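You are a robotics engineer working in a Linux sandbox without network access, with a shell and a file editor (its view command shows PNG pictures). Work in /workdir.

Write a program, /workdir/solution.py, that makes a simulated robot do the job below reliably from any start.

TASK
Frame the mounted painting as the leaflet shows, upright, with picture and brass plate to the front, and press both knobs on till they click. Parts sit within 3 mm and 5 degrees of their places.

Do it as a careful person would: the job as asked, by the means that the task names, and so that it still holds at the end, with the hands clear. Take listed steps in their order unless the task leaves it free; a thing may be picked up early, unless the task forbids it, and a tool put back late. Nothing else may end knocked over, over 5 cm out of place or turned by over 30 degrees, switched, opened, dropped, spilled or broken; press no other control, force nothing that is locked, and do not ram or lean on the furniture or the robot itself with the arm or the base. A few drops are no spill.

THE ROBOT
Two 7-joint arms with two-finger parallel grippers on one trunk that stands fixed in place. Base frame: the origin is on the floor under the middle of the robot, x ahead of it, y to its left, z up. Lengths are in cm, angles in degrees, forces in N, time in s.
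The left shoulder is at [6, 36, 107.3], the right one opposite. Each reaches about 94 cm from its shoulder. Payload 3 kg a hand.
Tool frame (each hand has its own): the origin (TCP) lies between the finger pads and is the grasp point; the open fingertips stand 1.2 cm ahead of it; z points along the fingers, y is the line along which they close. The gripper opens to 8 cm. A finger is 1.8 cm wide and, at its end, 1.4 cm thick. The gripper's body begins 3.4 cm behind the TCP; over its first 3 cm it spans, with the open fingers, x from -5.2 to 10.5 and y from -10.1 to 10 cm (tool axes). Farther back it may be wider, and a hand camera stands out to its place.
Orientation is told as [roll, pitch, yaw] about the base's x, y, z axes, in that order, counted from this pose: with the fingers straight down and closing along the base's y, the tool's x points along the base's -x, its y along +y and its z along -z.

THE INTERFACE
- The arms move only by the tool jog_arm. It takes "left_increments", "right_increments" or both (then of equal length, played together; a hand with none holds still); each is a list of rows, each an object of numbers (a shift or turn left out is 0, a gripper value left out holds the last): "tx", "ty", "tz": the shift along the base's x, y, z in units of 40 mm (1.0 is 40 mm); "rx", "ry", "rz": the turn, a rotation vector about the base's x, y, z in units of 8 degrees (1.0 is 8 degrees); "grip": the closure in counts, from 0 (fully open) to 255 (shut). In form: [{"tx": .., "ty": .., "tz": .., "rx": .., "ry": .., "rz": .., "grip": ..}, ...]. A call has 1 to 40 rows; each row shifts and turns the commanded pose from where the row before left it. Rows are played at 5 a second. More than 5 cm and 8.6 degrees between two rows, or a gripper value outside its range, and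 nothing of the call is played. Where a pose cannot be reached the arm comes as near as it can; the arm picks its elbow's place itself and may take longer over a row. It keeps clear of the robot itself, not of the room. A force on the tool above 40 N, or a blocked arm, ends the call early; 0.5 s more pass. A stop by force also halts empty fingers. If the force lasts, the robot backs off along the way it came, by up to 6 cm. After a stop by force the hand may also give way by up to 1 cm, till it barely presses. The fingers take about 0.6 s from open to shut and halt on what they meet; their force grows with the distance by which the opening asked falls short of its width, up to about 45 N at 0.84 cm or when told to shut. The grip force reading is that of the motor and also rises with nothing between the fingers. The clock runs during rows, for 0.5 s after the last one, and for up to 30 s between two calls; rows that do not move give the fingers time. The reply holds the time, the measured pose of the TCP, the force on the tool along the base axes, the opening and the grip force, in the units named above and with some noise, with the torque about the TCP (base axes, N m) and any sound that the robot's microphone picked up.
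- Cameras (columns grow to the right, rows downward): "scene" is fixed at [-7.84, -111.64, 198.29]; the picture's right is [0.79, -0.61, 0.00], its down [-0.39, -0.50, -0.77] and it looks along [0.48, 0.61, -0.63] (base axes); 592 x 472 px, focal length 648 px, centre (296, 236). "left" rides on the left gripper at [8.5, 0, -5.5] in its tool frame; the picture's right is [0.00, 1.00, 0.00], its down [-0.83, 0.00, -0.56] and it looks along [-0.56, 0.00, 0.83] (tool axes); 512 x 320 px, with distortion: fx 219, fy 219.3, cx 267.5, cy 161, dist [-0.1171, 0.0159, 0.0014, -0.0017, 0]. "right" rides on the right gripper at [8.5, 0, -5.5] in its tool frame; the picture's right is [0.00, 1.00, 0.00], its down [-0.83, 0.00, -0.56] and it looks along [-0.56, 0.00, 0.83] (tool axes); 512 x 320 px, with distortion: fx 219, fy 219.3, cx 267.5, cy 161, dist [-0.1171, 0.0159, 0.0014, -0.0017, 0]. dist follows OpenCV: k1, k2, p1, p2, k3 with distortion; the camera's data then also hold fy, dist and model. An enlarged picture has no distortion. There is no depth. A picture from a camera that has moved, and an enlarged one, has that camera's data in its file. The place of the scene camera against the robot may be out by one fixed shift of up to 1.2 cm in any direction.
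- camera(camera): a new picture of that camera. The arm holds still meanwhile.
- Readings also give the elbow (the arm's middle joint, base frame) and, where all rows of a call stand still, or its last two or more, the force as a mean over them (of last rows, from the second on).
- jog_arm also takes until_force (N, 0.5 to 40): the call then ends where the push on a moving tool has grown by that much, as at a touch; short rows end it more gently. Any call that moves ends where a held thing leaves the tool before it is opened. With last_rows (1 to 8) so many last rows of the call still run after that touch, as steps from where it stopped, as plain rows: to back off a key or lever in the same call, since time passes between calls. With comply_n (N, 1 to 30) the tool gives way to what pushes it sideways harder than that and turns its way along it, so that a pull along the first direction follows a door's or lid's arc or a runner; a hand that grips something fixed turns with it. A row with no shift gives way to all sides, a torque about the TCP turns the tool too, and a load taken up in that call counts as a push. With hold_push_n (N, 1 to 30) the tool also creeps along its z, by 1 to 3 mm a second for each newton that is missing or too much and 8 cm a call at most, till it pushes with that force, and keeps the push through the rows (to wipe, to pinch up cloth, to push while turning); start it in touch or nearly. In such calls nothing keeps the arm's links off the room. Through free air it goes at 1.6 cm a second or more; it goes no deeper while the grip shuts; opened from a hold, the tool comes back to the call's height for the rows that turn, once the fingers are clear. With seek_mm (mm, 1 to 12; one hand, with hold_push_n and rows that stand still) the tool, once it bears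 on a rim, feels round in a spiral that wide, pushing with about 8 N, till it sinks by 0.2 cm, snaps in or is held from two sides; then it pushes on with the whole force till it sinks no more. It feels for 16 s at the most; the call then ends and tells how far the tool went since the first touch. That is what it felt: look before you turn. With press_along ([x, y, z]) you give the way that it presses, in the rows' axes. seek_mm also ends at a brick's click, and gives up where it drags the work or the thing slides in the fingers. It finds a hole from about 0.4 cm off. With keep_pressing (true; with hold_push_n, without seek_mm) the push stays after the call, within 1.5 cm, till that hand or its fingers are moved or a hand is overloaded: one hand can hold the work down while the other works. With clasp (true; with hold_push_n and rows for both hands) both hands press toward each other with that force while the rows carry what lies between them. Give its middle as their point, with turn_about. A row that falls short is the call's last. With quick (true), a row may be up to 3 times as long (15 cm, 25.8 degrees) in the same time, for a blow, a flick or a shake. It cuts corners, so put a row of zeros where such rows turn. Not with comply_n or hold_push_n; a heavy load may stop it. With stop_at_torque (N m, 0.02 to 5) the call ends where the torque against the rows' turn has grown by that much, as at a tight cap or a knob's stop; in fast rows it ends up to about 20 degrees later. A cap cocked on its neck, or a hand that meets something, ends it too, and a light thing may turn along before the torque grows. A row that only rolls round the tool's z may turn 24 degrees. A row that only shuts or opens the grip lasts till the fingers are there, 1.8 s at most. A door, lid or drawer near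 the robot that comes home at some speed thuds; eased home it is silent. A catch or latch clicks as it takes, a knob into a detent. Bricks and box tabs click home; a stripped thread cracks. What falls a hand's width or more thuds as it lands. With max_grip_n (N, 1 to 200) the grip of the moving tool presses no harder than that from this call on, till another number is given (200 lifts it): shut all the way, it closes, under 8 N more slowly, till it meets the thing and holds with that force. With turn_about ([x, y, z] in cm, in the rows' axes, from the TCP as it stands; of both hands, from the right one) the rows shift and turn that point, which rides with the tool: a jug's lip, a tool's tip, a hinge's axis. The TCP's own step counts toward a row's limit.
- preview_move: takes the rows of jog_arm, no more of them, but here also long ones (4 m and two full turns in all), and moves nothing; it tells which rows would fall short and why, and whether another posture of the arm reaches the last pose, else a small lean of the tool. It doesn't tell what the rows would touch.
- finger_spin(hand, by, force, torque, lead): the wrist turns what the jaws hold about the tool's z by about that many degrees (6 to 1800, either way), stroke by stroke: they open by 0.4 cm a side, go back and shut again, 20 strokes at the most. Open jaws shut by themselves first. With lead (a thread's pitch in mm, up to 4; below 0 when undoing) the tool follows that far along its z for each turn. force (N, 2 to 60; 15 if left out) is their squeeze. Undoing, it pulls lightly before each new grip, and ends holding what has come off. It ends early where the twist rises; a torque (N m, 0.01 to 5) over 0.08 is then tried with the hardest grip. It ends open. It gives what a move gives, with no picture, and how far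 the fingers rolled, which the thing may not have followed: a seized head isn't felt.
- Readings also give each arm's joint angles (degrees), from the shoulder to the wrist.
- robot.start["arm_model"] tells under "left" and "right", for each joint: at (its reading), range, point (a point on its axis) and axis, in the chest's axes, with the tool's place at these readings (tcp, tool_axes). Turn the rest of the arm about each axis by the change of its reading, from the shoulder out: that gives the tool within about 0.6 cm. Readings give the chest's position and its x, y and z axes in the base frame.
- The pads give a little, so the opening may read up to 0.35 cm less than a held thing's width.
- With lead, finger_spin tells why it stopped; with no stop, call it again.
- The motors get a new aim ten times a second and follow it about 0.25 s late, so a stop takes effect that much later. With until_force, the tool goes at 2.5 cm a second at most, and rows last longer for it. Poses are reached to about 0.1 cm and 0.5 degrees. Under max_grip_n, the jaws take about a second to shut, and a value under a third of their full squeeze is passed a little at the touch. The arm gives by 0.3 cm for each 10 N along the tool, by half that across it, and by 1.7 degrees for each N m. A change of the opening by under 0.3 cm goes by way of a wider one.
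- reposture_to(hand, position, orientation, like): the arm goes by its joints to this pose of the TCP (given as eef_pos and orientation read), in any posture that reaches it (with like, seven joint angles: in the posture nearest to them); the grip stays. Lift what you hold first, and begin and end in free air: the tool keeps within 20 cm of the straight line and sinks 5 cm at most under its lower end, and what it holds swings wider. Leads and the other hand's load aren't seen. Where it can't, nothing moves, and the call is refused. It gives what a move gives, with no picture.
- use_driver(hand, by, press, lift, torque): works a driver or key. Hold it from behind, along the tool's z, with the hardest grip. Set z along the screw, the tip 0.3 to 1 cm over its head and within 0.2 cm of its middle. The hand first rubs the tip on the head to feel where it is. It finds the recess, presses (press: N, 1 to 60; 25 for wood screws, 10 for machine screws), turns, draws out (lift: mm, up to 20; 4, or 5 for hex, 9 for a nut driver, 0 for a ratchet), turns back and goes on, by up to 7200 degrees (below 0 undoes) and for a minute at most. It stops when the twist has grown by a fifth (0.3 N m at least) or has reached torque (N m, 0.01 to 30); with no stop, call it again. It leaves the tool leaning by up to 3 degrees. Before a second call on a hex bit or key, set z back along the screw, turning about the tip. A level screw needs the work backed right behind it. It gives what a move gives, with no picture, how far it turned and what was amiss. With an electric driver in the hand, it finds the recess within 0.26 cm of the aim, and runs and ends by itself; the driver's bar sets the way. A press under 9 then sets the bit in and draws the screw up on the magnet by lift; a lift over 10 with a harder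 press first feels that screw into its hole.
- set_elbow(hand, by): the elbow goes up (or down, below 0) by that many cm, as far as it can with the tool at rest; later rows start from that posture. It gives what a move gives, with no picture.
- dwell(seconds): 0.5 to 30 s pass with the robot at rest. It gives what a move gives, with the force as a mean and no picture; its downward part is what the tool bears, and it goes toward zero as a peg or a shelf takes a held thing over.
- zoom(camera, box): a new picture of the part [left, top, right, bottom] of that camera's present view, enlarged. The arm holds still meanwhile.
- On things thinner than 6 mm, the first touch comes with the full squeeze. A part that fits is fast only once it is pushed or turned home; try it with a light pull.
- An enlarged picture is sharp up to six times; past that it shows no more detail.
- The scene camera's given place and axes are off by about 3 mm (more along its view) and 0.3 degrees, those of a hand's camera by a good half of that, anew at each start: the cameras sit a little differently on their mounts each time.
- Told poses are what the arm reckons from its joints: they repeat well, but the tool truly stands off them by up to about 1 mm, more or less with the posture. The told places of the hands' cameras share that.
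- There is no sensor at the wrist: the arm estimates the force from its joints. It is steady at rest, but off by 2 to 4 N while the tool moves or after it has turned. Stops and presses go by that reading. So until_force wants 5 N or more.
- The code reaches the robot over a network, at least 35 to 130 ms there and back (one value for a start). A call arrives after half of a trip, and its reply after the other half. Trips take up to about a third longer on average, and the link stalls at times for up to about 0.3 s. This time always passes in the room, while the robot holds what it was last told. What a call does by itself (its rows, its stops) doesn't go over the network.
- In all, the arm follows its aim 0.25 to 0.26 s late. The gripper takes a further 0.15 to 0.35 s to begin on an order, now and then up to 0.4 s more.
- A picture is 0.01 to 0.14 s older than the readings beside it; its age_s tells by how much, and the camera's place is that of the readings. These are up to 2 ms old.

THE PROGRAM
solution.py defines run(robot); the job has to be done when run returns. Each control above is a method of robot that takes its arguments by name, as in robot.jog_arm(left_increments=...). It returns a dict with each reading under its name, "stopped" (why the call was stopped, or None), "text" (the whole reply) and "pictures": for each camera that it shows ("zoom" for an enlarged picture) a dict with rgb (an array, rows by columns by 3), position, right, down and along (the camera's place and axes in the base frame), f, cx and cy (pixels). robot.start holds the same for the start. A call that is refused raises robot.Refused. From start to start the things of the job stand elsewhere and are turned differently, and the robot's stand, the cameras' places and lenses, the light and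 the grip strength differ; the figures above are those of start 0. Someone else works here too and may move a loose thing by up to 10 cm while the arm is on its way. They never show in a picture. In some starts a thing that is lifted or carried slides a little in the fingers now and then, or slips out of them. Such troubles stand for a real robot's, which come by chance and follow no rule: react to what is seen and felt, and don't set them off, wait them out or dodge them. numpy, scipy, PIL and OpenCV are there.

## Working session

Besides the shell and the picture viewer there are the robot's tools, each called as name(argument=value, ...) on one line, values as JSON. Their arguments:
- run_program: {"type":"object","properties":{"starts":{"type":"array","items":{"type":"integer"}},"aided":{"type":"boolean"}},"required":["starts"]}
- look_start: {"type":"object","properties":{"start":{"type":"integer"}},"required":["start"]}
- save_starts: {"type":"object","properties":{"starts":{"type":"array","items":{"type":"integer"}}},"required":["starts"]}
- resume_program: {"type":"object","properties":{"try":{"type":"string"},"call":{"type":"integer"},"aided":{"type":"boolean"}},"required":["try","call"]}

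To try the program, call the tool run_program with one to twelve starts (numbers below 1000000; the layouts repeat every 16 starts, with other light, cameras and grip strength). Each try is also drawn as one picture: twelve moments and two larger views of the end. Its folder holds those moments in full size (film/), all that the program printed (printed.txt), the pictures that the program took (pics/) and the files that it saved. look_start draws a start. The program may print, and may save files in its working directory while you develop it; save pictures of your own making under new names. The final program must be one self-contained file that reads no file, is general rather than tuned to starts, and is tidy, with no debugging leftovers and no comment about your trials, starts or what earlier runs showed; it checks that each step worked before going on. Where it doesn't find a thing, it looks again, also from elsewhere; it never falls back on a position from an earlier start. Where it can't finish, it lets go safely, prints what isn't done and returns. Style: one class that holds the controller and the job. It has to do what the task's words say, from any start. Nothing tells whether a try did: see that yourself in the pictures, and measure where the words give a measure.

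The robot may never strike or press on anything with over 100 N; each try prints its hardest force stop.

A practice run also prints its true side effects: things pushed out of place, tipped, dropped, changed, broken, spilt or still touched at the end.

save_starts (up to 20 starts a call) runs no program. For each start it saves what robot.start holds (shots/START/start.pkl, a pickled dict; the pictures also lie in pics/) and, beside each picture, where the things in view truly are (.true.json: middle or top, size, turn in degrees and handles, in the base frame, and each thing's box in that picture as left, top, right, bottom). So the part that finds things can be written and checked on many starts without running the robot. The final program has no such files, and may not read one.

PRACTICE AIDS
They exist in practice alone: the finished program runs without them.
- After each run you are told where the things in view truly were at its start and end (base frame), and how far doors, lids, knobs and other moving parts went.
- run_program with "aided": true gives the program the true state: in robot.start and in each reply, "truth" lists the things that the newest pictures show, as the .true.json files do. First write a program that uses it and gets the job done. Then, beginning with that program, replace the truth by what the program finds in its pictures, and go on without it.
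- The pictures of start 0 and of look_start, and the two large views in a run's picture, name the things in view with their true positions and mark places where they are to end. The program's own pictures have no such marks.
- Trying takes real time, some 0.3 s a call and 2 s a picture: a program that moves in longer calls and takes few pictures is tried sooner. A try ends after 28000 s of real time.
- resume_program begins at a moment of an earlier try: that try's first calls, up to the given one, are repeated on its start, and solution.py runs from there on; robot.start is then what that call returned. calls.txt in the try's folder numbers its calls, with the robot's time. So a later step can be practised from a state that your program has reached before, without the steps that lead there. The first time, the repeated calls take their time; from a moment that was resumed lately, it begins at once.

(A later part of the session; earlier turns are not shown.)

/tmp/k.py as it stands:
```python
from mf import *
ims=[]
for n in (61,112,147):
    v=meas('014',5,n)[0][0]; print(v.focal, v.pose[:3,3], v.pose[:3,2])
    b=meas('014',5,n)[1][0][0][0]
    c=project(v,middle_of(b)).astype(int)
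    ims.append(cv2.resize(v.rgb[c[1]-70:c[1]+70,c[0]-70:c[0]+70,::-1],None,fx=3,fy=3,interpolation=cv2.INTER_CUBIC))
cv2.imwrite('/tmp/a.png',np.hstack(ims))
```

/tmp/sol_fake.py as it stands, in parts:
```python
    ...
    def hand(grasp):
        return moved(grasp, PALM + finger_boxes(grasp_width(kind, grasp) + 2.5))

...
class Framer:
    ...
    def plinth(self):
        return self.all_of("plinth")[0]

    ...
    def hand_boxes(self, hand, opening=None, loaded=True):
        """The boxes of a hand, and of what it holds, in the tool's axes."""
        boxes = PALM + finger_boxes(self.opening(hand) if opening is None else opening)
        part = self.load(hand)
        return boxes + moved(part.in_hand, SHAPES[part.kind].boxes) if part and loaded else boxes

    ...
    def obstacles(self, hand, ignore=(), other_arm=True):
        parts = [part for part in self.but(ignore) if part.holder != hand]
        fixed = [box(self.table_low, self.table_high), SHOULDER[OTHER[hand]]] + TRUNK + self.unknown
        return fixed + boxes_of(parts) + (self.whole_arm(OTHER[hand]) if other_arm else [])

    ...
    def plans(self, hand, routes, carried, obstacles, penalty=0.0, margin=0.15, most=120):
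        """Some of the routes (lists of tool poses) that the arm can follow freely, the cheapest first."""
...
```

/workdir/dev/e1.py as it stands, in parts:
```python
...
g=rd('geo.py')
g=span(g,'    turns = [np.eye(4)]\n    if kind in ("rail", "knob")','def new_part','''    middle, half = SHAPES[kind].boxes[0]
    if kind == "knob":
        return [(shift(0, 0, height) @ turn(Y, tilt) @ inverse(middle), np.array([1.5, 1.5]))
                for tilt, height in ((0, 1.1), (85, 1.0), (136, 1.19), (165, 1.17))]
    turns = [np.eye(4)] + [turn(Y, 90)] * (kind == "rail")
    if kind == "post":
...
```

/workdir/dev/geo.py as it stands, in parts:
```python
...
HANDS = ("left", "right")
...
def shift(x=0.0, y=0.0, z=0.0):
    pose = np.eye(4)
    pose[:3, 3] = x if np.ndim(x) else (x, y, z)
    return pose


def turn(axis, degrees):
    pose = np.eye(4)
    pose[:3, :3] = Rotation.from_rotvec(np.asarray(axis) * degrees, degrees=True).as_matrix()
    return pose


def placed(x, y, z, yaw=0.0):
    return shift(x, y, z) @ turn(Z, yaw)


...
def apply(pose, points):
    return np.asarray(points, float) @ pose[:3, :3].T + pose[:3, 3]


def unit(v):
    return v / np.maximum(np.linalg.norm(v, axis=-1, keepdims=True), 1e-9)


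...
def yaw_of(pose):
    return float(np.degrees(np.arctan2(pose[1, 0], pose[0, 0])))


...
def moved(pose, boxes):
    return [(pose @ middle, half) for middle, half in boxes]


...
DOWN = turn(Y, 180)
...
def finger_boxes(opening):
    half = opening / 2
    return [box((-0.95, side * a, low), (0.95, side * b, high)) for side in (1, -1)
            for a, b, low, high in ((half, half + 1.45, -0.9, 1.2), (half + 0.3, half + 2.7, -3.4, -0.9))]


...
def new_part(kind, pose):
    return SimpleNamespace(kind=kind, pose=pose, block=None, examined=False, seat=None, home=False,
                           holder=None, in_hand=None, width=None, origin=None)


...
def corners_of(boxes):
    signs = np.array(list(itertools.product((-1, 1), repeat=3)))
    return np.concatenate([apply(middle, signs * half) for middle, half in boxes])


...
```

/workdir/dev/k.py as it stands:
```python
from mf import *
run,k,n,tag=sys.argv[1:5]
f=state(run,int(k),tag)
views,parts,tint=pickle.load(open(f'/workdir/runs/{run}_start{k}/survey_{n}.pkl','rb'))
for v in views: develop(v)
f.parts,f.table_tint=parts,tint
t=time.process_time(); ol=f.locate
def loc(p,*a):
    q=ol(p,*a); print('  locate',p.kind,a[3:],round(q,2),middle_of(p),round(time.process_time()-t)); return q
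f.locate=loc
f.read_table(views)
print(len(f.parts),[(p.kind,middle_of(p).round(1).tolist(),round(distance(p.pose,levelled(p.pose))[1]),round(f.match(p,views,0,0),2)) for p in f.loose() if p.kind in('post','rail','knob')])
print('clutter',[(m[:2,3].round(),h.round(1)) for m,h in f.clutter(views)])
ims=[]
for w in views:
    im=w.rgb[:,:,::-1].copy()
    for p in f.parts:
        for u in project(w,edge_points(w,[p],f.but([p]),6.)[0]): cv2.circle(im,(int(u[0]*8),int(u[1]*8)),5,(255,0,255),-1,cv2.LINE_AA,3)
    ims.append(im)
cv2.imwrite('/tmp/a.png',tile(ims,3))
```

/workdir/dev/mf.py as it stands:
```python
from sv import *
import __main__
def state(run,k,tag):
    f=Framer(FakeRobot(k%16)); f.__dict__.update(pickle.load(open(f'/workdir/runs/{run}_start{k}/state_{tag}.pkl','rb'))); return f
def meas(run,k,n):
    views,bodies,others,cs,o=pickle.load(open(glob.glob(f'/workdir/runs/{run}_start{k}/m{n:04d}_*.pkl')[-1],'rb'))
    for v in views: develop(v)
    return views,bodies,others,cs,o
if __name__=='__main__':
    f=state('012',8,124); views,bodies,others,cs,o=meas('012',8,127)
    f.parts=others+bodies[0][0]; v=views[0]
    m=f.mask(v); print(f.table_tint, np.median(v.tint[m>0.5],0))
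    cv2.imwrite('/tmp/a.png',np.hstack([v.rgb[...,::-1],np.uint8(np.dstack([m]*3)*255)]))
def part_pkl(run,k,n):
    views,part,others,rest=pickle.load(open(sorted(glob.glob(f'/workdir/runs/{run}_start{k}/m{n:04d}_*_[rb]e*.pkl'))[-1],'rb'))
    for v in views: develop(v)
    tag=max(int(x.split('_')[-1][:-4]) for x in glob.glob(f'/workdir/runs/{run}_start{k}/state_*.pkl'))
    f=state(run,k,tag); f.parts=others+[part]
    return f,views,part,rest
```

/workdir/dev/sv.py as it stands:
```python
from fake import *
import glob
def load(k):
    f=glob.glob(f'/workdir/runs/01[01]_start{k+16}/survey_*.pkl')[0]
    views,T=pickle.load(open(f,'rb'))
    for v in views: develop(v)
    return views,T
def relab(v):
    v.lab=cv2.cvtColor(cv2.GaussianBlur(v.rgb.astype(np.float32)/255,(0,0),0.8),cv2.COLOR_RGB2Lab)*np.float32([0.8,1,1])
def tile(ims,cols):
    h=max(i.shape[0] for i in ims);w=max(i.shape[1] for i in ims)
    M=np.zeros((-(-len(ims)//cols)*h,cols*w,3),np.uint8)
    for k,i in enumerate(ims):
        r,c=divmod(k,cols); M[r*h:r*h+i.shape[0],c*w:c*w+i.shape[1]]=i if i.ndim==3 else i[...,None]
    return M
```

View /tmp/a.png

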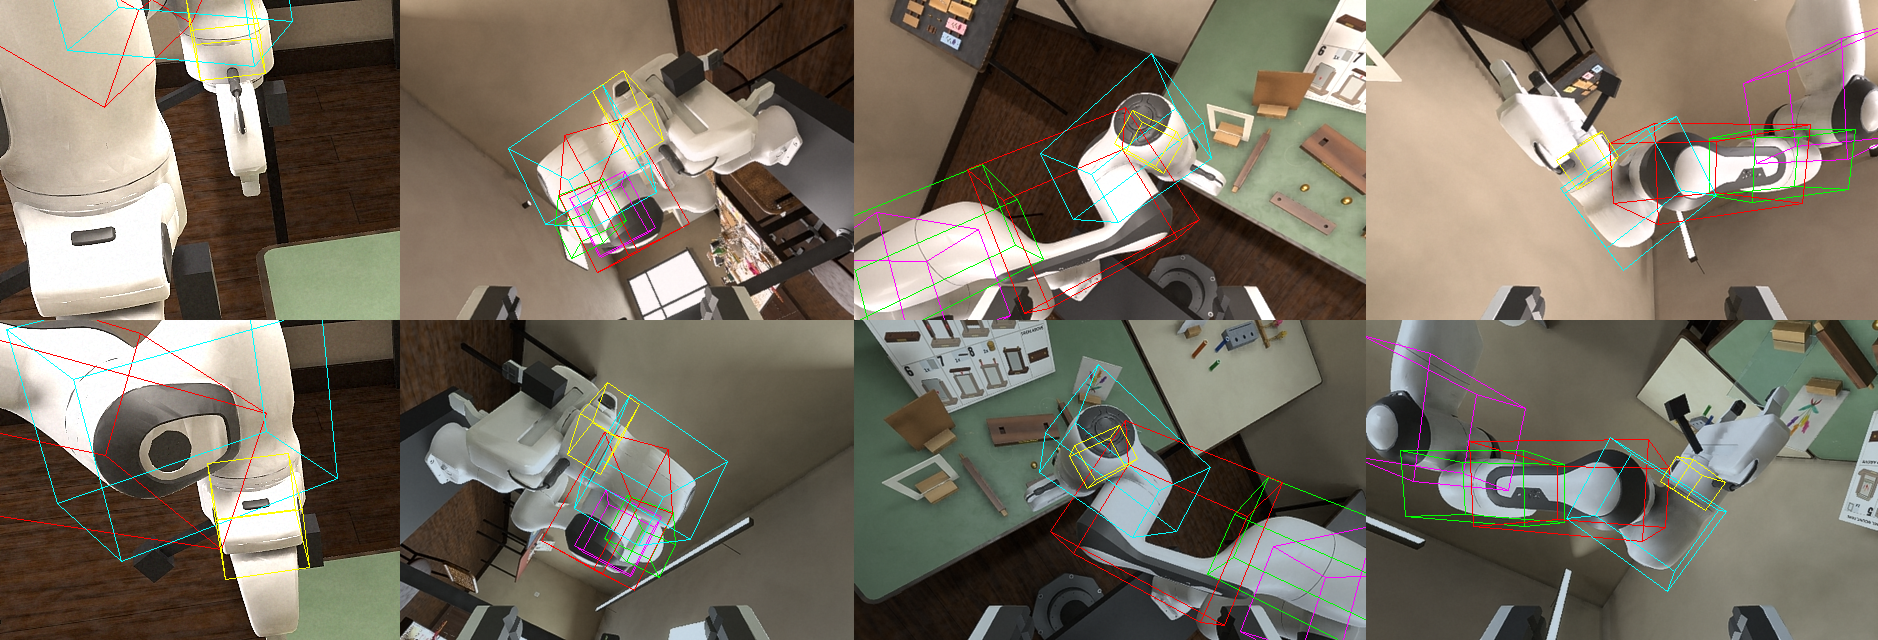

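```bash
cd /workdir/dev; export OMP_NUM_THREADS=1; grep -h "slipped out\|NOTE slid" ../runs/0{19,20,21,23}_*/log.txt | sed 's/^\[[^]]*\] *//' | cut -c1-130 | sed 's/m[0-9]*_[0-9]*_//' | sort | uniq -c | sort -rn | head -50; grep -n "install mount" -A14 ../runs/021_start64/log.txt | cut -c1-230 | head -24; ./lg 023 67 529 900 170 | grep -v "jog\|fit m" | cut -c1-190 | head -70
```

```text
      3 TROUBLE the post slipped out of the right hand ['install', 'install', 'present', 'fetch', 'hand_over', 'meet', 'travel', 'check_lo
      3 TROUBLE the knob slipped out of the right hand ['park', 'travel', '<genexpr>', 'swing', 'check_loads']
      2 TROUBLE the knob slipped out of the right hand ['present', 'travel', '<genexpr>', 'swing', 'check_loads']
      2 TROUBLE the knob slipped out of the right hand ['present', 'fetch', 'pick', 'glide', 'check_loads']
      2 TROUBLE the knob slipped out of the right hand ['park', 'park', 'pick', 'glide', 'check_loads']
      1 post_best 0.99 [ 0.74  0.    0.15 -0.    2.71  0.  ] NOTE slid
      1 pane_best 1.01 [-0.35 -0.01  1.04  0.01  0.22  0.  ] NOTE slid
      1 pane_best 1.0 [-2.5  -0.01  0.03  0.01  0.54  0.01] NOTE slid
      1 pane_best 0.98 [-0.04 -0.01  2.23  0.01 -0.57 -0.  ] NOTE slid
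      1 pane_best 0.98 [ 0.45 -0.   -1.85  0.   -0.08 -0.  ] NOTE slid
      1 pane_best 0.96 [ 0.06 -0.   -1.98  0.   -0.07 -0.  ] NOTE slid
      1 pane_best 0.95 [-0.05 -0.   -1.78  0.    0.13 -0.  ] NOTE slid
      1 pane_best 0.94 [-0.18 -0.01 -2.05  0.01  0.17 -0.01] NOTE slid
      1 pane_best 0.94 [ 0.15  0.01  0.88 -0.01  0.24  0.02] NOTE slid
      1 pane_best 0.93 [ 0.42 -0.   -1.62  0.01  0.05 -0.  ] NOTE slid
      1 pane_best 0.91 [-0.14 -0.01 -1.86  0.01  0.23 -0.01] NOTE slid
      1 pane_best 0.91 [-0.13 -0.01 -2.11  0.01 -0.12 -0.02] NOTE slid
      1 pane_best 0.9 [-0.01 -0.   -2.11  0.    0.01 -0.  ] NOTE slid
      1 pane_best 0.9 [ 0.03 -0.   -2.12  0.   -0.15 -0.  ] NOTE slid
      1 pane_best 0.89 [-0.02  0.   -0.89  0.   -4.61 -0.  ] NOTE slid
      1 pane_best 0.88 [ 0.12 -0.   -1.89  0.    0.23 -0.  ] NOTE slid
      1 pane_best 0.87 [ 0.13 -0.01  2.07  0.01  0.8  -0.01] NOTE slid
      1 pane_best 0.86 [-0.11 -0.   -2.11  0.   -3.9  -0.  ] NOTE slid
      1 pane_best 0.83 [ 0.08 -0.   -1.58  0.   -0.07 -0.  ] NOTE slid
      1 pane_best 0.82 [ 0.01 -0.    2.82  0.   -0.33 -0.  ] NOTE slid
      1 pane_best 0.81 [-0.09  0.   -1.6   0.   -1.48 -0.  ] NOTE slid
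      1 pane_best 0.78 [-0.16 -0.   -2.12  0.    7.31  0.  ] NOTE slid
      1 pane_best 0.77 [ 0.11 -0.01  1.16  0.01  1.37 -0.01] NOTE slid
      1 pane_best 0.74 [-0.12  0.   -1.76 -0.    1.76  0.  ] NOTE slid
      1 pane_best 0.63 [-0.45  0.    2.33 -0.    0.58 -0.  ] NOTE slid
      1 painting_best 1.08 [ 0.3  -0.01  1.09  0.01  0.03  0.  ] NOTE slid
      1 painting_best 0.97 [-0.08 -0.02  2.48  0.02  0.09 -0.01] NOTE slid
      1 painting_best 0.97 [ 0.1  -0.01  1.1   0.01  0.12 -0.  ] NOTE slid
      1 mount_best 0.99 [-0.09 -0.    1.86  0.    0.05  0.  ] NOTE slid
      1 board_best 1.05 [-0.89  0.   -0.19 -0.01 -3.09  0.  ] NOTE slid
      1 TROUBLE the rail slipped out of the right hand ['present', 'travel', '<genexpr>', 'swing', 'check_loads']
      1 TROUBLE the rail slipped out of the right hand ['place_plinth', 'park', 'park', 'pick', 'glide', 'check_loads']
      1 TROUBLE the rail slipped out of the right hand ['park', 'travel', '<genexpr>', 'swing', 'check_loads']
      1 TROUBLE the post slipped out of the right hand ['present', 'fetch', 'pick', 'glide', 'check_loads']
      1 TROUBLE the post slipped out of the left hand ['place_plinth', 'park', 'park', 'pick', 'glide', 'check_loads']
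      1 TROUBLE the post slipped out of the left hand ['park', 'park', 'pick', 'glide', 'check_loads']
      1 TROUBLE the post slipped out of the left hand ['install', 'install', 'present', 'fetch', 'pick', 'glide', 'check_loads']
      1 TROUBLE the mount slipped out of the left hand ['present', 'travel', '<genexpr>', 'swing', 'check_loads']
      1 TROUBLE the knob slipped out of the left hand ['present', 'fetch', 'pick', 'glide', 'check_loads']
174:[385 583s] === install mount
175-[385 583s]   grip mount left (0, 0) [ 0.   0.  15.9] 1.0
176-[393 595s]    m0393_073_mount_refind 0.95 [ 0.05  0.01 -0.   -0.06  0.16  0.27] up 1.0
177-[395 599s]     jog left {'until_force': 9} [71.1, 18.57, 91.73] F [0.9, 0.2, 1.4] w 3.24 []
178-[396 599s]    m0396_074_mount_still 0.84 106 [-0.    0.03 -0.    0.    0.05  0.19]
179-[397 600s] hold left mount at [ 0.    0.   15.98] z [ 0.  0. -1.] w 0.14 tool [71.11 18.57 91.73] q [  9.  32.   7.  95.  -4.  54. -68.]
180-[401 608s]     rep left {} [63.16, -5.89, 120.18] F [0.4, -1.0, 1.8] w 0.0 ['heard: thud', 'stopped (left hand): the held thing left the tool; the commanded pose is now the measured one']
181-[401 608s] NOTE ['heard: thud', 'stopped (left hand): the held thing left the tool; the commanded pose is now the measured one']
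182-[402 610s] TROUBLE the mount slipped out of the left hand ['present', 'travel', '<genexpr>', 'swing', 'check_loads']
183-[402 610s] STATE 402 cpu 103
184-[430 655s] SURVEY 14 [('leaflet', [106.2, -19.6, 88.2]), ('plinth', [64.0, -6.0, 76.0]), ('block', [74.8, 18.5, 76.2]), ('block', [84.4, -40.5, 76.3]), ('pane', [68.8, -47.9, 84.5]), ('rail', [60.1, -36.1, 75.7]), ('knob', [64
185-[451 696s] SURVEY 14 [('leaflet', [106.3, -19.5, 88.2]), ('plinth', [64.0, -6.0, 76.0]), ('block', [74.8, 18.5, 76.2]), ('block', [84.4, -40.4, 76.3]), ('pane', [68.8, -47.8, 84.5]), ('rail', [60.1, -36.1, 75.7]), ('knob', [64
186-[474 736s] SURVEY 14 [('leaflet', [106.4, -19.2, 88.2]), ('plinth', [64.0, -6.0, 76.0]), ('block', [74.9, 18.5, 76.2]), ('block', [84.4, -40.5, 76.3]), ('pane', [68.8, -47.9, 84.5]), ('rail', [60.1, -36.1, 75.7]), ('knob', [64
187-[474 736s] TROUBLE the mount is nowhere to be seen []
188-[474 736s] STATE 474 cpu 120
[529 817s] TROUBLE the knob slipped out of the right hand ['present', 'fetch', 'pick', 'glide', 'check_loads']
[556 858s] SURVEY 15 [('leaflet', [102.8, -16.7, 88.2]), ('plinth', [64.9, -6.3, 76.1]), ('block', [65.6, -41.1, 76.2]), ('block', [75.4, 13.3, 76.3]), ('block', [87.3, 6
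[562 872s] m0562_107_knob_refind 0.84 [ -1.74 0.74 -0.28 -45.78 6.88 167.79] up 0.1
[562 872s] examined knob [ 73.44 -53.96 76.13] turned 174 up 0.1 [0.95, 0.96, 0.96, 0.94, 0.98, 0.94]
[562 872s] === install knob
[562 872s] === park knob [ 73.44 -53.96 76.13]
[562 872s] grip knob right (0, 0) [-0.5 0.02 1.16] 6.4
[566 879s] m0566_108_knob_refind 0.92 [ 0.08 -0.01 -0.16 -2.25 -0.75 -1.54] up 0.2
[569 884s] m0569_109_knob_still 0.98 61 [-0.07 0.04 0.05 -0.01 -1.91 0.48]
[570 886s] hold right knob at [-0.47 0.02 1.16] z [ 0.99 -0.04 -0.12] w 1.98 tool [ 73.51 -54. 76.48] q [-8. 51. -8. 88. 10. 41. 8.]
[578 896s] m0578_110_knob_refind 0.91 [ 0.02 -0.15 -0.2 -2.06 -0.96 -0.26] up 0.2
[578 896s] parked [ 74.02 -54.14 76. ]
[578 896s] === park knob [ 74.02 -54.14 76. ]
[578 896s] grip knob right (0, 0) [-0.49 0.01 1.18] 6.1
[581 900s] m0581_111_knob_refind 0.92 [-0.01 0.04 0.01 -0.02 0.17 -0.08] up 0.2
[584 904s] m0584_112_knob_still 0.98 63 [-0.07 0.02 0.07 1.11 -0.49 0.7 ]
[585 906s] hold right knob at [-0.47 0.01 1.17] z [ 0.99 -0.01 -0.16] w 1.98 tool [ 74.03 -54.08 76.48] q [-9. 52. -7. 87. 8. 42. 10.]
[593 917s] m0593_113_knob_refind 0.98 [ 0.23 0.33 -0.1 1.31 3.11 2.88] up 0.1
[593 917s] parked [ 74.26 -53.63 76.01]
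[593 917s] === park knob [ 74.26 -53.63 76.01]
[593 917s] grip knob right (0, 0) [-0.5 0. 1.15] 6.1
[596 920s] m0596_114_knob_refind 0.94 [ 0. -0. 0.02 -0.23 0.4 -0.05] up 0.1
[599 925s] m0599_115_knob_still 1.0 64 [-0.12 0.06 0.1 1.3 -0.82 0.46]
[600 926s] hold right knob at [-0.48 0. 1.14] z [ 1. -0.01 -0.1 ] w 1.98 tool [ 74.25 -53.64 76.5 ] q [-9. 52. -6. 86. 7. 42. 8.]
[607 936s] m0607_116_knob_refind 0.89 [ 0.05 0.33 -0.17 -1.93 -2.71 2.14] up 0.2
[607 936s] parked [ 74.06 -53.63 76. ]
[607 936s] === park knob [ 74.06 -53.63 76. ]
[607 936s] grip knob right (0, 0) [-0.49 -0. 1.18] 6.1
[610 940s] m0610_117_knob_refind 0.92 [-0. 0.02 0.02 0.66 -0.18 -0.06] up 0.2
[613 944s] m0613_118_knob_still 1.0 61 [-0.1 0.05 0.07 2.16 -0.98 0.59]
[614 946s] hold right knob at [-0.46 -0. 1.22] z [ 0.99 0. -0.16] w 1.98 tool [ 74.09 -53.66 76.5 ] q [-10. 52. -6. 86. 7. 42. 6.]
[621 956s] m0621_119_knob_refind 0.89 [-0.05 0.06 -0.15 0.21 -0.19 -0.38] up 0.2
[621 956s] parked [ 73.95 -53.94 76.01]
[621 956s] TROUBLE no hand can bring the knob to its place ['install', 'install', 'present', 'fetch']
[648 996s] SURVEY 15 [('leaflet', [102.8, -16.7, 88.2]), ('plinth', [65.0, -6.3, 76.1]), ('block', [65.7, -41.1, 76.2]), ('block', [75.4, 13.3, 76.3]), ('block', [87.3, 6
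[648 996s] === install knob
[648 996s] === park knob [ 73.84 -53.74 76.01]
[648 996s] grip knob right (0, 0) [-0.49 0.06 1.18] 6.3
[653 1005s] m0653_120_knob_refind 0.88 [ 0.12 -0.12 0.02 -6.17 2.96 -5.76] up 0.1
[656 1010s] m0656_121_knob_still 1.0 60 [-0.05 0.03 0.06 0.28 0.16 0.23]
[657 1012s] hold right knob at [-0.45 0.06 1.28] z [ 0.98 -0.13 -0.15] w 1.98 tool [ 74.03 -53.98 76.49] q [-10. 52. -6. 87. 7. 41. 6.]
[664 1021s] m0664_122_knob_refind 0.89 [-0.01 0.03 -0.28 -7.33 3.6 -1.07] up 0.2
[664 1021s] parked [ 74. -53.97 75.99]
[664 1021s] === park knob [ 74. -53.97 75.99]
[664 1021s] grip knob right (0, 0) [-0.49 -0.01 1.18] 6.1
[666 1024s] m0666_123_knob_refind 0.88 [-0.02 -0. 0.03 1.4 -0.54 0.05] up 0.2
[669 1029s] m0669_124_knob_still 0.98 60 [-0.09 0.01 0.07 -0.41 0.28 -0.48]
[670 1031s] hold right knob at [-0.56 -0.01 1.2 ] z [ 0.99 0.02 -0.15] w 1.98 tool [ 73.97 -54.02 76.59] q [-10. 52. -6. 87. 7. 42. 6.]
[677 1040s] m0677_125_knob_refind 0.89 [-0.01 -0.04 -0.17 0.31 -0.3 0.54] up 0.2
[677 1040s] parked [ 74. -54.03 76. ]
[677 1040s] === park knob [ 74. -54.03 76. ]
[677 1040s] grip knob right (0, 0) [-0.49 -0. 1.18] 6.1
[679 1043s] m0679_126_knob_refind 0.91 [-0.01 0.02 0.01 1.93 -0.55 0.33] up 0.1
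[682 1048s] m0682_127_knob_still 0.97 59 [-0.1 0.06 0.05 -0.99 0.69 -0.27]
[683 1049s] hold right knob at [-0.41 -0. 1.23] z [ 0.99 0.01 -0.15] w 1.98 tool [ 74.07 -53.97 76.44] q [-10. 52. -6. 86. 7. 42. 6.]
[690 1058s] m0690_128_knob_refind 0.89 [-0.11 0.12 -0.17 0.49 -0.3 0.7 ] up 0.2
[690 1058s] parked [ 73.9 -53.87 75.99]
[690 1058s] === park knob [ 73.9 -53.87 75.99]
[690 1058s] grip knob right (0, 0) [-0.49 0. 1.18] 6.1
[692 1061s] m0692_129_knob_refind 0.89 [-0.03 0.02 0.03 1.58 -0.28 -0.07] up 0.1
[695 1066s] m0695_130_knob_still 0.98 59 [-0.08 0.04 0.06 -0.83 0.71 -0.05]
[696 1067s] hold right knob at [-0.44 -0. 1.12] z [ 0.99 0. -0.16] w 1.98 tool [ 73.81 -53.85 76.46] q [-10. 52. -5. 87. 7. 42. 5.]
[703 1077s] m0703_131_knob_refind 0.91 [-0. 0.01 -0.16 -0.44 0.31 -0.37] up 0.2
[703 1077s] parked [ 74. -54. 76.]
[703 1077s] TROUBLE no hand can bring the knob to its place ['install', 'install', 'present', 'fetch']
[729 1117s] SURVEY 15 [('leaflet', [102.9, -16.7, 88.2]), ('plinth', [64.9, -6.4, 76.1]), ('block', [65.6, -41.2, 76.2]), ('block', [75.4, 13.3, 76.3]), ('block', [87.3, 
[729 1117s] === install knob
[729 1117s] === park knob [ 73.9 -53.87 76.07]
[729 1117s] grip knob right (0, 0) [-0.49 0.04 1.19] 7.2
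[734 1128s] m0734_132_knob_refind 0.98 [-0.01 -0.01 0.04 -3.98 4.2 -3.63] up 0.1grep: ../runs/019_*/log.txt: No such file or directory
```

```bash
cd /workdir/dev; export OMP_NUM_THREADS=1; python3 k.py 023 51 559 566; python3 -c "
import cv2
a=cv2.imread('/tmp/a.png'); print(a.shape)"
```

```text
  locate knob (False,) 0.06 [94.76 -0.72 76.1 ] 18
15 [('knob', [72.1, -62.0, 76.1], 0, np.float64(0.93)), ('knob', [94.8, -0.9, 76.1], 0, np.float64(0.6))]
clutter []
(640, 1536, 3)
```

View /tmp/a.png

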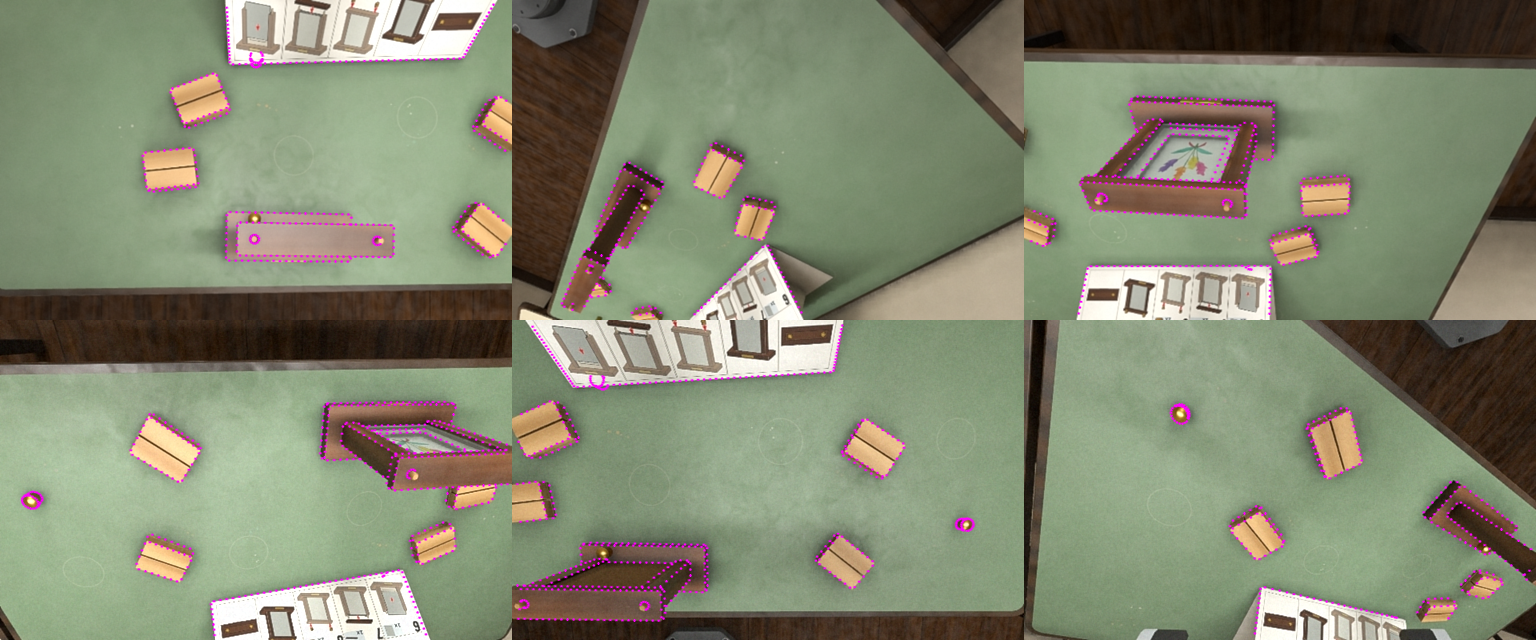

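```bash
cd /workdir/dev; export OMP_NUM_THREADS=1 OPENBLAS_NUM_THREADS=1; cat > k4.py <<'E'
from mf import *
f=state('023',51,515); f.variety=0
k=new_part('knob',np.eye(4)); f.parts.append(k)
P=f.plinth.pose
def test(grasps):
    best=None
    for h in HANDS:
        routes=[[shift(0,0,1.5)@g@shift(0,0,-4),g,g@shift(0,0,-3.2),g@shift(0,0,-6.5)] for g,_ in grasps]
        r=f.plans(h,routes,f.hand_boxes(h,3.2),f.obstacles(h,[k],other_arm=False),[p for _,p in grasps])
        if r and (best is None or r[0].cost<best.cost): best=r[0]
    return best
for x in (-7,-5.2,-3.2,-2.6,2.6,3.2,5.2,7,10):
    row=''
    for y in (-12,-9.5,-7,-3.5,0,3.5,7,9.5,12):
        on=abs(x)<4 and abs(y)<10.5
        c=apply(P,[x,y,1.1 if on else -1.3]); k.pose=shift(c-1.1*Z)
        opts=[(yaw,lean,roll) for yaw in range(0,360,15) for lean in (0,20,-20,35,-35,50,-50,65,-65) for roll in (0,)]
        G=[(placed(*c,yaw)@shift(0,0,0.45+0.3*min(abs(lean)/25,1))@turn(Y,lean)@turn(X,roll)@DOWN@shift(0,0,-0.3*(abs(lean)>30)),abs(lean)/20) for yaw,lean,roll in opts]
        b=test(G)
        row+=f'{b.hand[0]}{opts[b.index][1]:<4d}' if b else '-    '
    print(f'{x:5}',row,flush=True)
E
time python3 k4.py
```

```text
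   -7 r-20 r-20 r-20 r-20 r-20 r-20 l-20 l-20 l0   
 -5.2 r-20 -    -    -    -    -    -    -    l-20 
 -3.2 r50  r65  r65  r65  r65  r65  r65  l65  l-20 
 -2.6 -    r65  r65  -    r65  -    r65  r65  l-20 
  2.6 r50  r65  -    -    -    -    -    l65  -    
  3.2 r50  r65  -    -    -    -    -    l65  -    
  5.2 r50  -    -    -    -    -    -    -    -    
    7 r35  -    -    -    -    -    -    -    l20  
   10 r35  r35  r35  -    -    -    l35  l20  l20  
real	0m14.331s
user	0m13.301s
sys	0m0.979s
```

```bash
cd /workdir/dev; export OMP_NUM_THREADS=1 OPENBLAS_NUM_THREADS=1; cat > k5.py <<'E'
from mf import *
f=state('023',51,515); f.variety=0
k=new_part('knob',np.eye(4)); f.parts.append(k)
P=f.plinth.pose
def test(routes,pen,op):
    best=None
    for h in HANDS:
        r=f.plans(h,routes,f.hand_boxes(h,op),f.obstacles(h,[k],other_arm=False),pen)
        if r and (best is None or r[0].cost<best.cost): best=r[0]
    return best
rng=np.random.default_rng(0)
for x in (-5.2,-3,-2.3,2.3,3,5.2,7,10,14):
    row=''
    for y in (-9.5,-7,-3.5,0,3.5,7,9.5):
        on=abs(x)<4 and abs(y)<10.5
        if abs(x)<2.6 and 5<abs(y)<9: row+=' '*16; continue
        c=apply(P,[x,y,1.1 if on else -1.3]); k.pose=shift(c-1.1*Z)
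        routes=[];opts=[]
        for _ in range(4000):
            az,lean,roll=rng.uniform((0,0,0),(360,75,360))
            R=turn(Z,az)@turn(Y,lean)@turn(Z,roll)@DOWN
            tip=moved(R,finger_boxes(8)[:1]); cs=corners_of(tip); low=cs[np.argmin(cs[:,2])]
            mid=cs[cs[:,2]<low[2]+1.0].mean(0)
            g=shift(*(c[:2]-mid[:2]),c[2]-0.75-low[2])@R
            s=rng.choice([-1,1]); L=4 if on else max(13-s*y,3)
            d=apply(turn(Z,yaw_of(P)),unit(np.array([np.sign(x)*rng.uniform(0,0.5),s,0])))
            a=shift(-2.8*d)@g
            routes.append([shift(L*d)@g,shift(L/2*d)@g,g,a,shift(0,0,2.2)@a]); opts.append((round(az),round(lean),s))
        b=test(routes,0.0,8)
        row+=f'{b.hand[0]}{str(opts[b.index][:2])+"+-"[int(opts[b.index][2]<0)]:<15s}' if b else '-'+' '*15
    print(f'{x:5}',row,flush=True)
E
time python3 k5.py
```

```text
 -5.2 r(170, 17)+     r(162, 38)+     -               r(172, 45)+     l(195, 38)-     r(182, 37)+     l(214, 43)+     
   -3 l(200, 49)+     r(168, 54)+     -               l(208, 60)-     l(188, 72)+     r(169, 51)-     r(166, 46)-     
 -2.3 -                               -               -               -                               -               
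  2.3 -                               -               -               -                               -               
    3 r(331, 45)+     -               -               -               -               -               -               
  5.2 -               -               -               -               -               -               -               
    7 r(325, 42)-     r(325, 50)-     -               -               -               -               -               
   10 r(328, 42)-     -               -               -               -               -               l(159, 3)+      
   14 r(315, 28)-     -               -               -               -               -               l(214, 1)+      
real	2m39.339s
user	2m26.967s
sys	0m11.551s
```

```bash
cd /workdir/dev; export OMP_NUM_THREADS=1 OPENBLAS_NUM_THREADS=1; sed -n 55,88p geo.py; sed -n '/^def hidden/,/^def edge_points/p;/^def look_up/,$p' geo.py; sed -n 40,200p fake.py
```

```text
def difference(a, b):
    """Shift and turn (rotation vector, base axes) that lead from pose a to pose b."""
    spin = Rotation.from_matrix(b[:3, :3] @ a[:3, :3].T).as_rotvec(degrees=True)
    return b[:3, 3] - a[:3, 3], spin


def distance(a, b):
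    return tuple(float(np.linalg.norm(d)) for d in difference(a, b))


def between(a, b, share):
    step, spin = difference(a, b)
    pose = turn(spin, share) @ a
    pose[:3, 3] = a[:3, 3] + step * share
    return pose


def yaw_of(pose):
    return float(np.degrees(np.arctan2(pose[1, 0], pose[0, 0])))


def about(point, spin):
    return shift(point) @ spin @ shift(-np.asarray(point, float))


def levelled(pose):
    """The pose turned so that its steepest axis is plumb."""
    axis = pose[:3, np.abs(pose[2, :3]).argmax()]
    spin = Rotation.align_vectors([Z], [axis * np.sign(axis[2])])[0].as_rotvec(degrees=True)
    return about(pose[:3, 3], turn(spin, 1)) @ pose


def hidden(eye, points, boxes, grow=0.0):
    """Which of the points lie behind one of the boxes as seen from the eye."""
    if not boxes or not len(points):
        return np.zeros(len(points), bool)
    poses, halves = stacked(boxes)
    halves = (halves + grow)[:, None]
    start = np.einsum("bki,bk->bi", poses[:, :3, :3], eye - poses[:, :3, 3])[:, None]
    ray = (points - eye) @ poses[:, :3, :3]
    ray[np.abs(ray) < 1e-9] = 1e-9
    a, b = (-halves - start) / ray, (halves - start) / ray
    enter, leave = np.minimum(a, b).max(-1), np.maximum(a, b).min(-1)
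    return ((enter < leave) & (enter > 0) & (enter < 1)).any(0)


def edge_points(view, group, others, spacing=7.0):
def look_up(view, image, points):
    """The image's values where the points show, and which of the points are in the picture."""
    pixels = project(view, points)
    column, row = (np.clip(pixels[..., k].round(), 0, image.shape[1 - k] - 1).astype(int) for k in (0, 1))
    return image[row, column], in_picture(view, pixels) & ((points - view.pose[:3, 3]) @ view.pose[:3, 2] > 1)


def lattice(middle, half, step):
    """Evenly spread points in a box."""
    axes = [np.linspace(-h, h, 2 * int(h / step) + 1) if h >= step else [0.0] for h in half]
    return apply(middle, np.stack(np.meshgrid(*axes, indexing="ij"), -1))


def footprint(plan, covered, size, yaws, ring=1.0):
    """How well, and where, a rectangle best fits a covered patch of a plan of the table."""
    centre, found = plan[len(plan) // 2, plan.shape[1] // 2], []
    inner, outer = (tuple(2 * int(s / CELL / 2) + 1 for s in size[::-1] + grow) for grow in (-0.2, 2 * ring + 0.5))
    share = np.prod(inner) / np.prod(outer)
    reach = np.linalg.norm(plan[0, 0] - centre)
    square = lattice(np.eye(4), (reach, reach, 0), CELL)[:, :, 0, :2].astype(np.float32)
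    for yaw in yaws:
        spots = square @ turn(Z, yaw)[:2, :2].T.astype(np.float32) + np.float32(centre[:2])
        turned = sample(covered, (spots - np.float32(plan[0, 0, :2]))[..., ::-1] / CELL)
        inside = cv2.blur(turned, inner)
        score = 3 * inside - 2 - (cv2.blur(turned, outer) - share * inside) / (1 - share)
        best = np.unravel_index(score.argmax(), score.shape)
        found.append((float(score[best]), placed(*spots[best], 0, yaw)))
    return max(found, key=lambda entry: entry[0])
    def dwell(s,seconds): return s.reply()
    def jog_arm(s,**a):
        for h in HANDS:
            if h+'_increments' not in a: continue
            T=s.tool(h); rows=a[h+'_increments']
            for i,r in enumerate(rows):
                p=T[:3,3]+4*np.array([r.get(k,0) for k in('tx','ty','tz')])
                T=turn(np.array([r.get(k,0) for k in('rx','ry','rz')]),8)@T; T[:3,3]=p
                if 'grip' in r: s.w[h]=max(8*(1-r['grip']/255),s.next_width if r['grip']==255 else 0)
                if i%3==2 or i==len(rows)-1:
                    q,ok=solve_postures(s.chain[h],T[None],[s.q[h]],6,0.0); s.q[h]=q[0]
            if distance(s.tool(h),T)[0]>0.5: print('   !! jog short',h,distance(s.tool(h),T),s.q[h])
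        return s.reply('touch' if a.get('until_force')==6 and len(rows)==8 else None)
class FakeFramer(Framer):
    def photo(s,*a,**k): s.pics=getattr(s,'pics',0)+1; return None
    def measure(s,views,bodies,*a,**k): return [(1.0,100)]*len(bodies)
    def refind(s,*a,**k): pass
    def still_there(s,*a): return True
    def calibrate(s,*a): pass
    def clutter(s,*a): return []
    def shares(s,*a): return [1]
    def check_seat(s,p,h): s.clicked=True; return 1.0,0.0
    def find_grooves(s,p,h):
        if not hasattr(p,'fl'): p.fl=1; p.pose,p.in_hand=p.pose@turn(Z,180),p.in_hand@turn(Z,180)
    def inspect_load(s,*a,**k): return True
    def best_fit(s,*a,**k): return 1.0
    def close_on(s,hand,part,grasp):
        s.robot.next_width=grasp_width(part.kind,grasp); return Framer.close_on(s,hand,part,grasp)
    def take_hold(s,hand,part):
        Framer.take_hold(s,hand,part); g=inverse(part.in_hand)
        if s.verbose: print('  hold',hand,part.kind,'at',g[:3,3],'z',g[:3,2],'tool',s.tool(hand)[:3,3],s.tool(hand)[:3,2],'q',s.angles(hand).round(),'cpu',round(time.process_time(),1))
    def slide_aside(s,p,k):
        a=p.pose; Framer.slide_aside(s,p,k); s.notes.append(f'slide {p.kind} {difference(a,p.pose)[0][:2].round()} {difference(a,p.pose)[1][2]:.0f}')
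    def match(s,p,*a): return 1-distance(p.pose,s.was)[1]
    def examine(s,p): s.was=p.pose; Framer.examine(s,p); p.pose=s.was
    def park(s,p,*k):
        Framer.park(s,p,*k); s.notes.append(f'park {p.kind} {middle_of(p)[:2].round()}')
    def pick(s,p,plan):
        Framer.pick(s,p,plan)
        if any(plan.approach[1:]): s.notes.append(f'{p.kind} {plan.hand[0]} {plan.approach[1:]} y{plan.approach[0][1,3]:.0f} c{plan.cost:.1f}')
    def report(s,e): raise e
    def survey(s):
        if s.parts: return
        s.parts=pickle.load(open(f'/workdir/dev/lay{s.k}.pkl','rb')); s.table_low[:2]=54.3,-76.5
        for p in s.parts: p.home=p.examined=False
def make(k,verbose=True):
    f=FakeFramer(FakeRobot(k)); f.k=k; f.notes=[]; f.verbose=verbose; return f
if __name__=='__main__':
    for k in map(int,sys.argv[1:]):
        f=make(k,len(sys.argv)<4); t=time.process_time()
        try: f.run(); print(k,'OK',f.robot.n,'calls',f.pics,'pics',round(time.process_time()-t),'s','; '.join(f.notes))
        except RuntimeError as e: print(k,'FAIL',e,[x.name for x in traceback.extract_tb(e.__traceback__)][2:],round(time.process_time()-t),'s','; '.join(f.notes))
```

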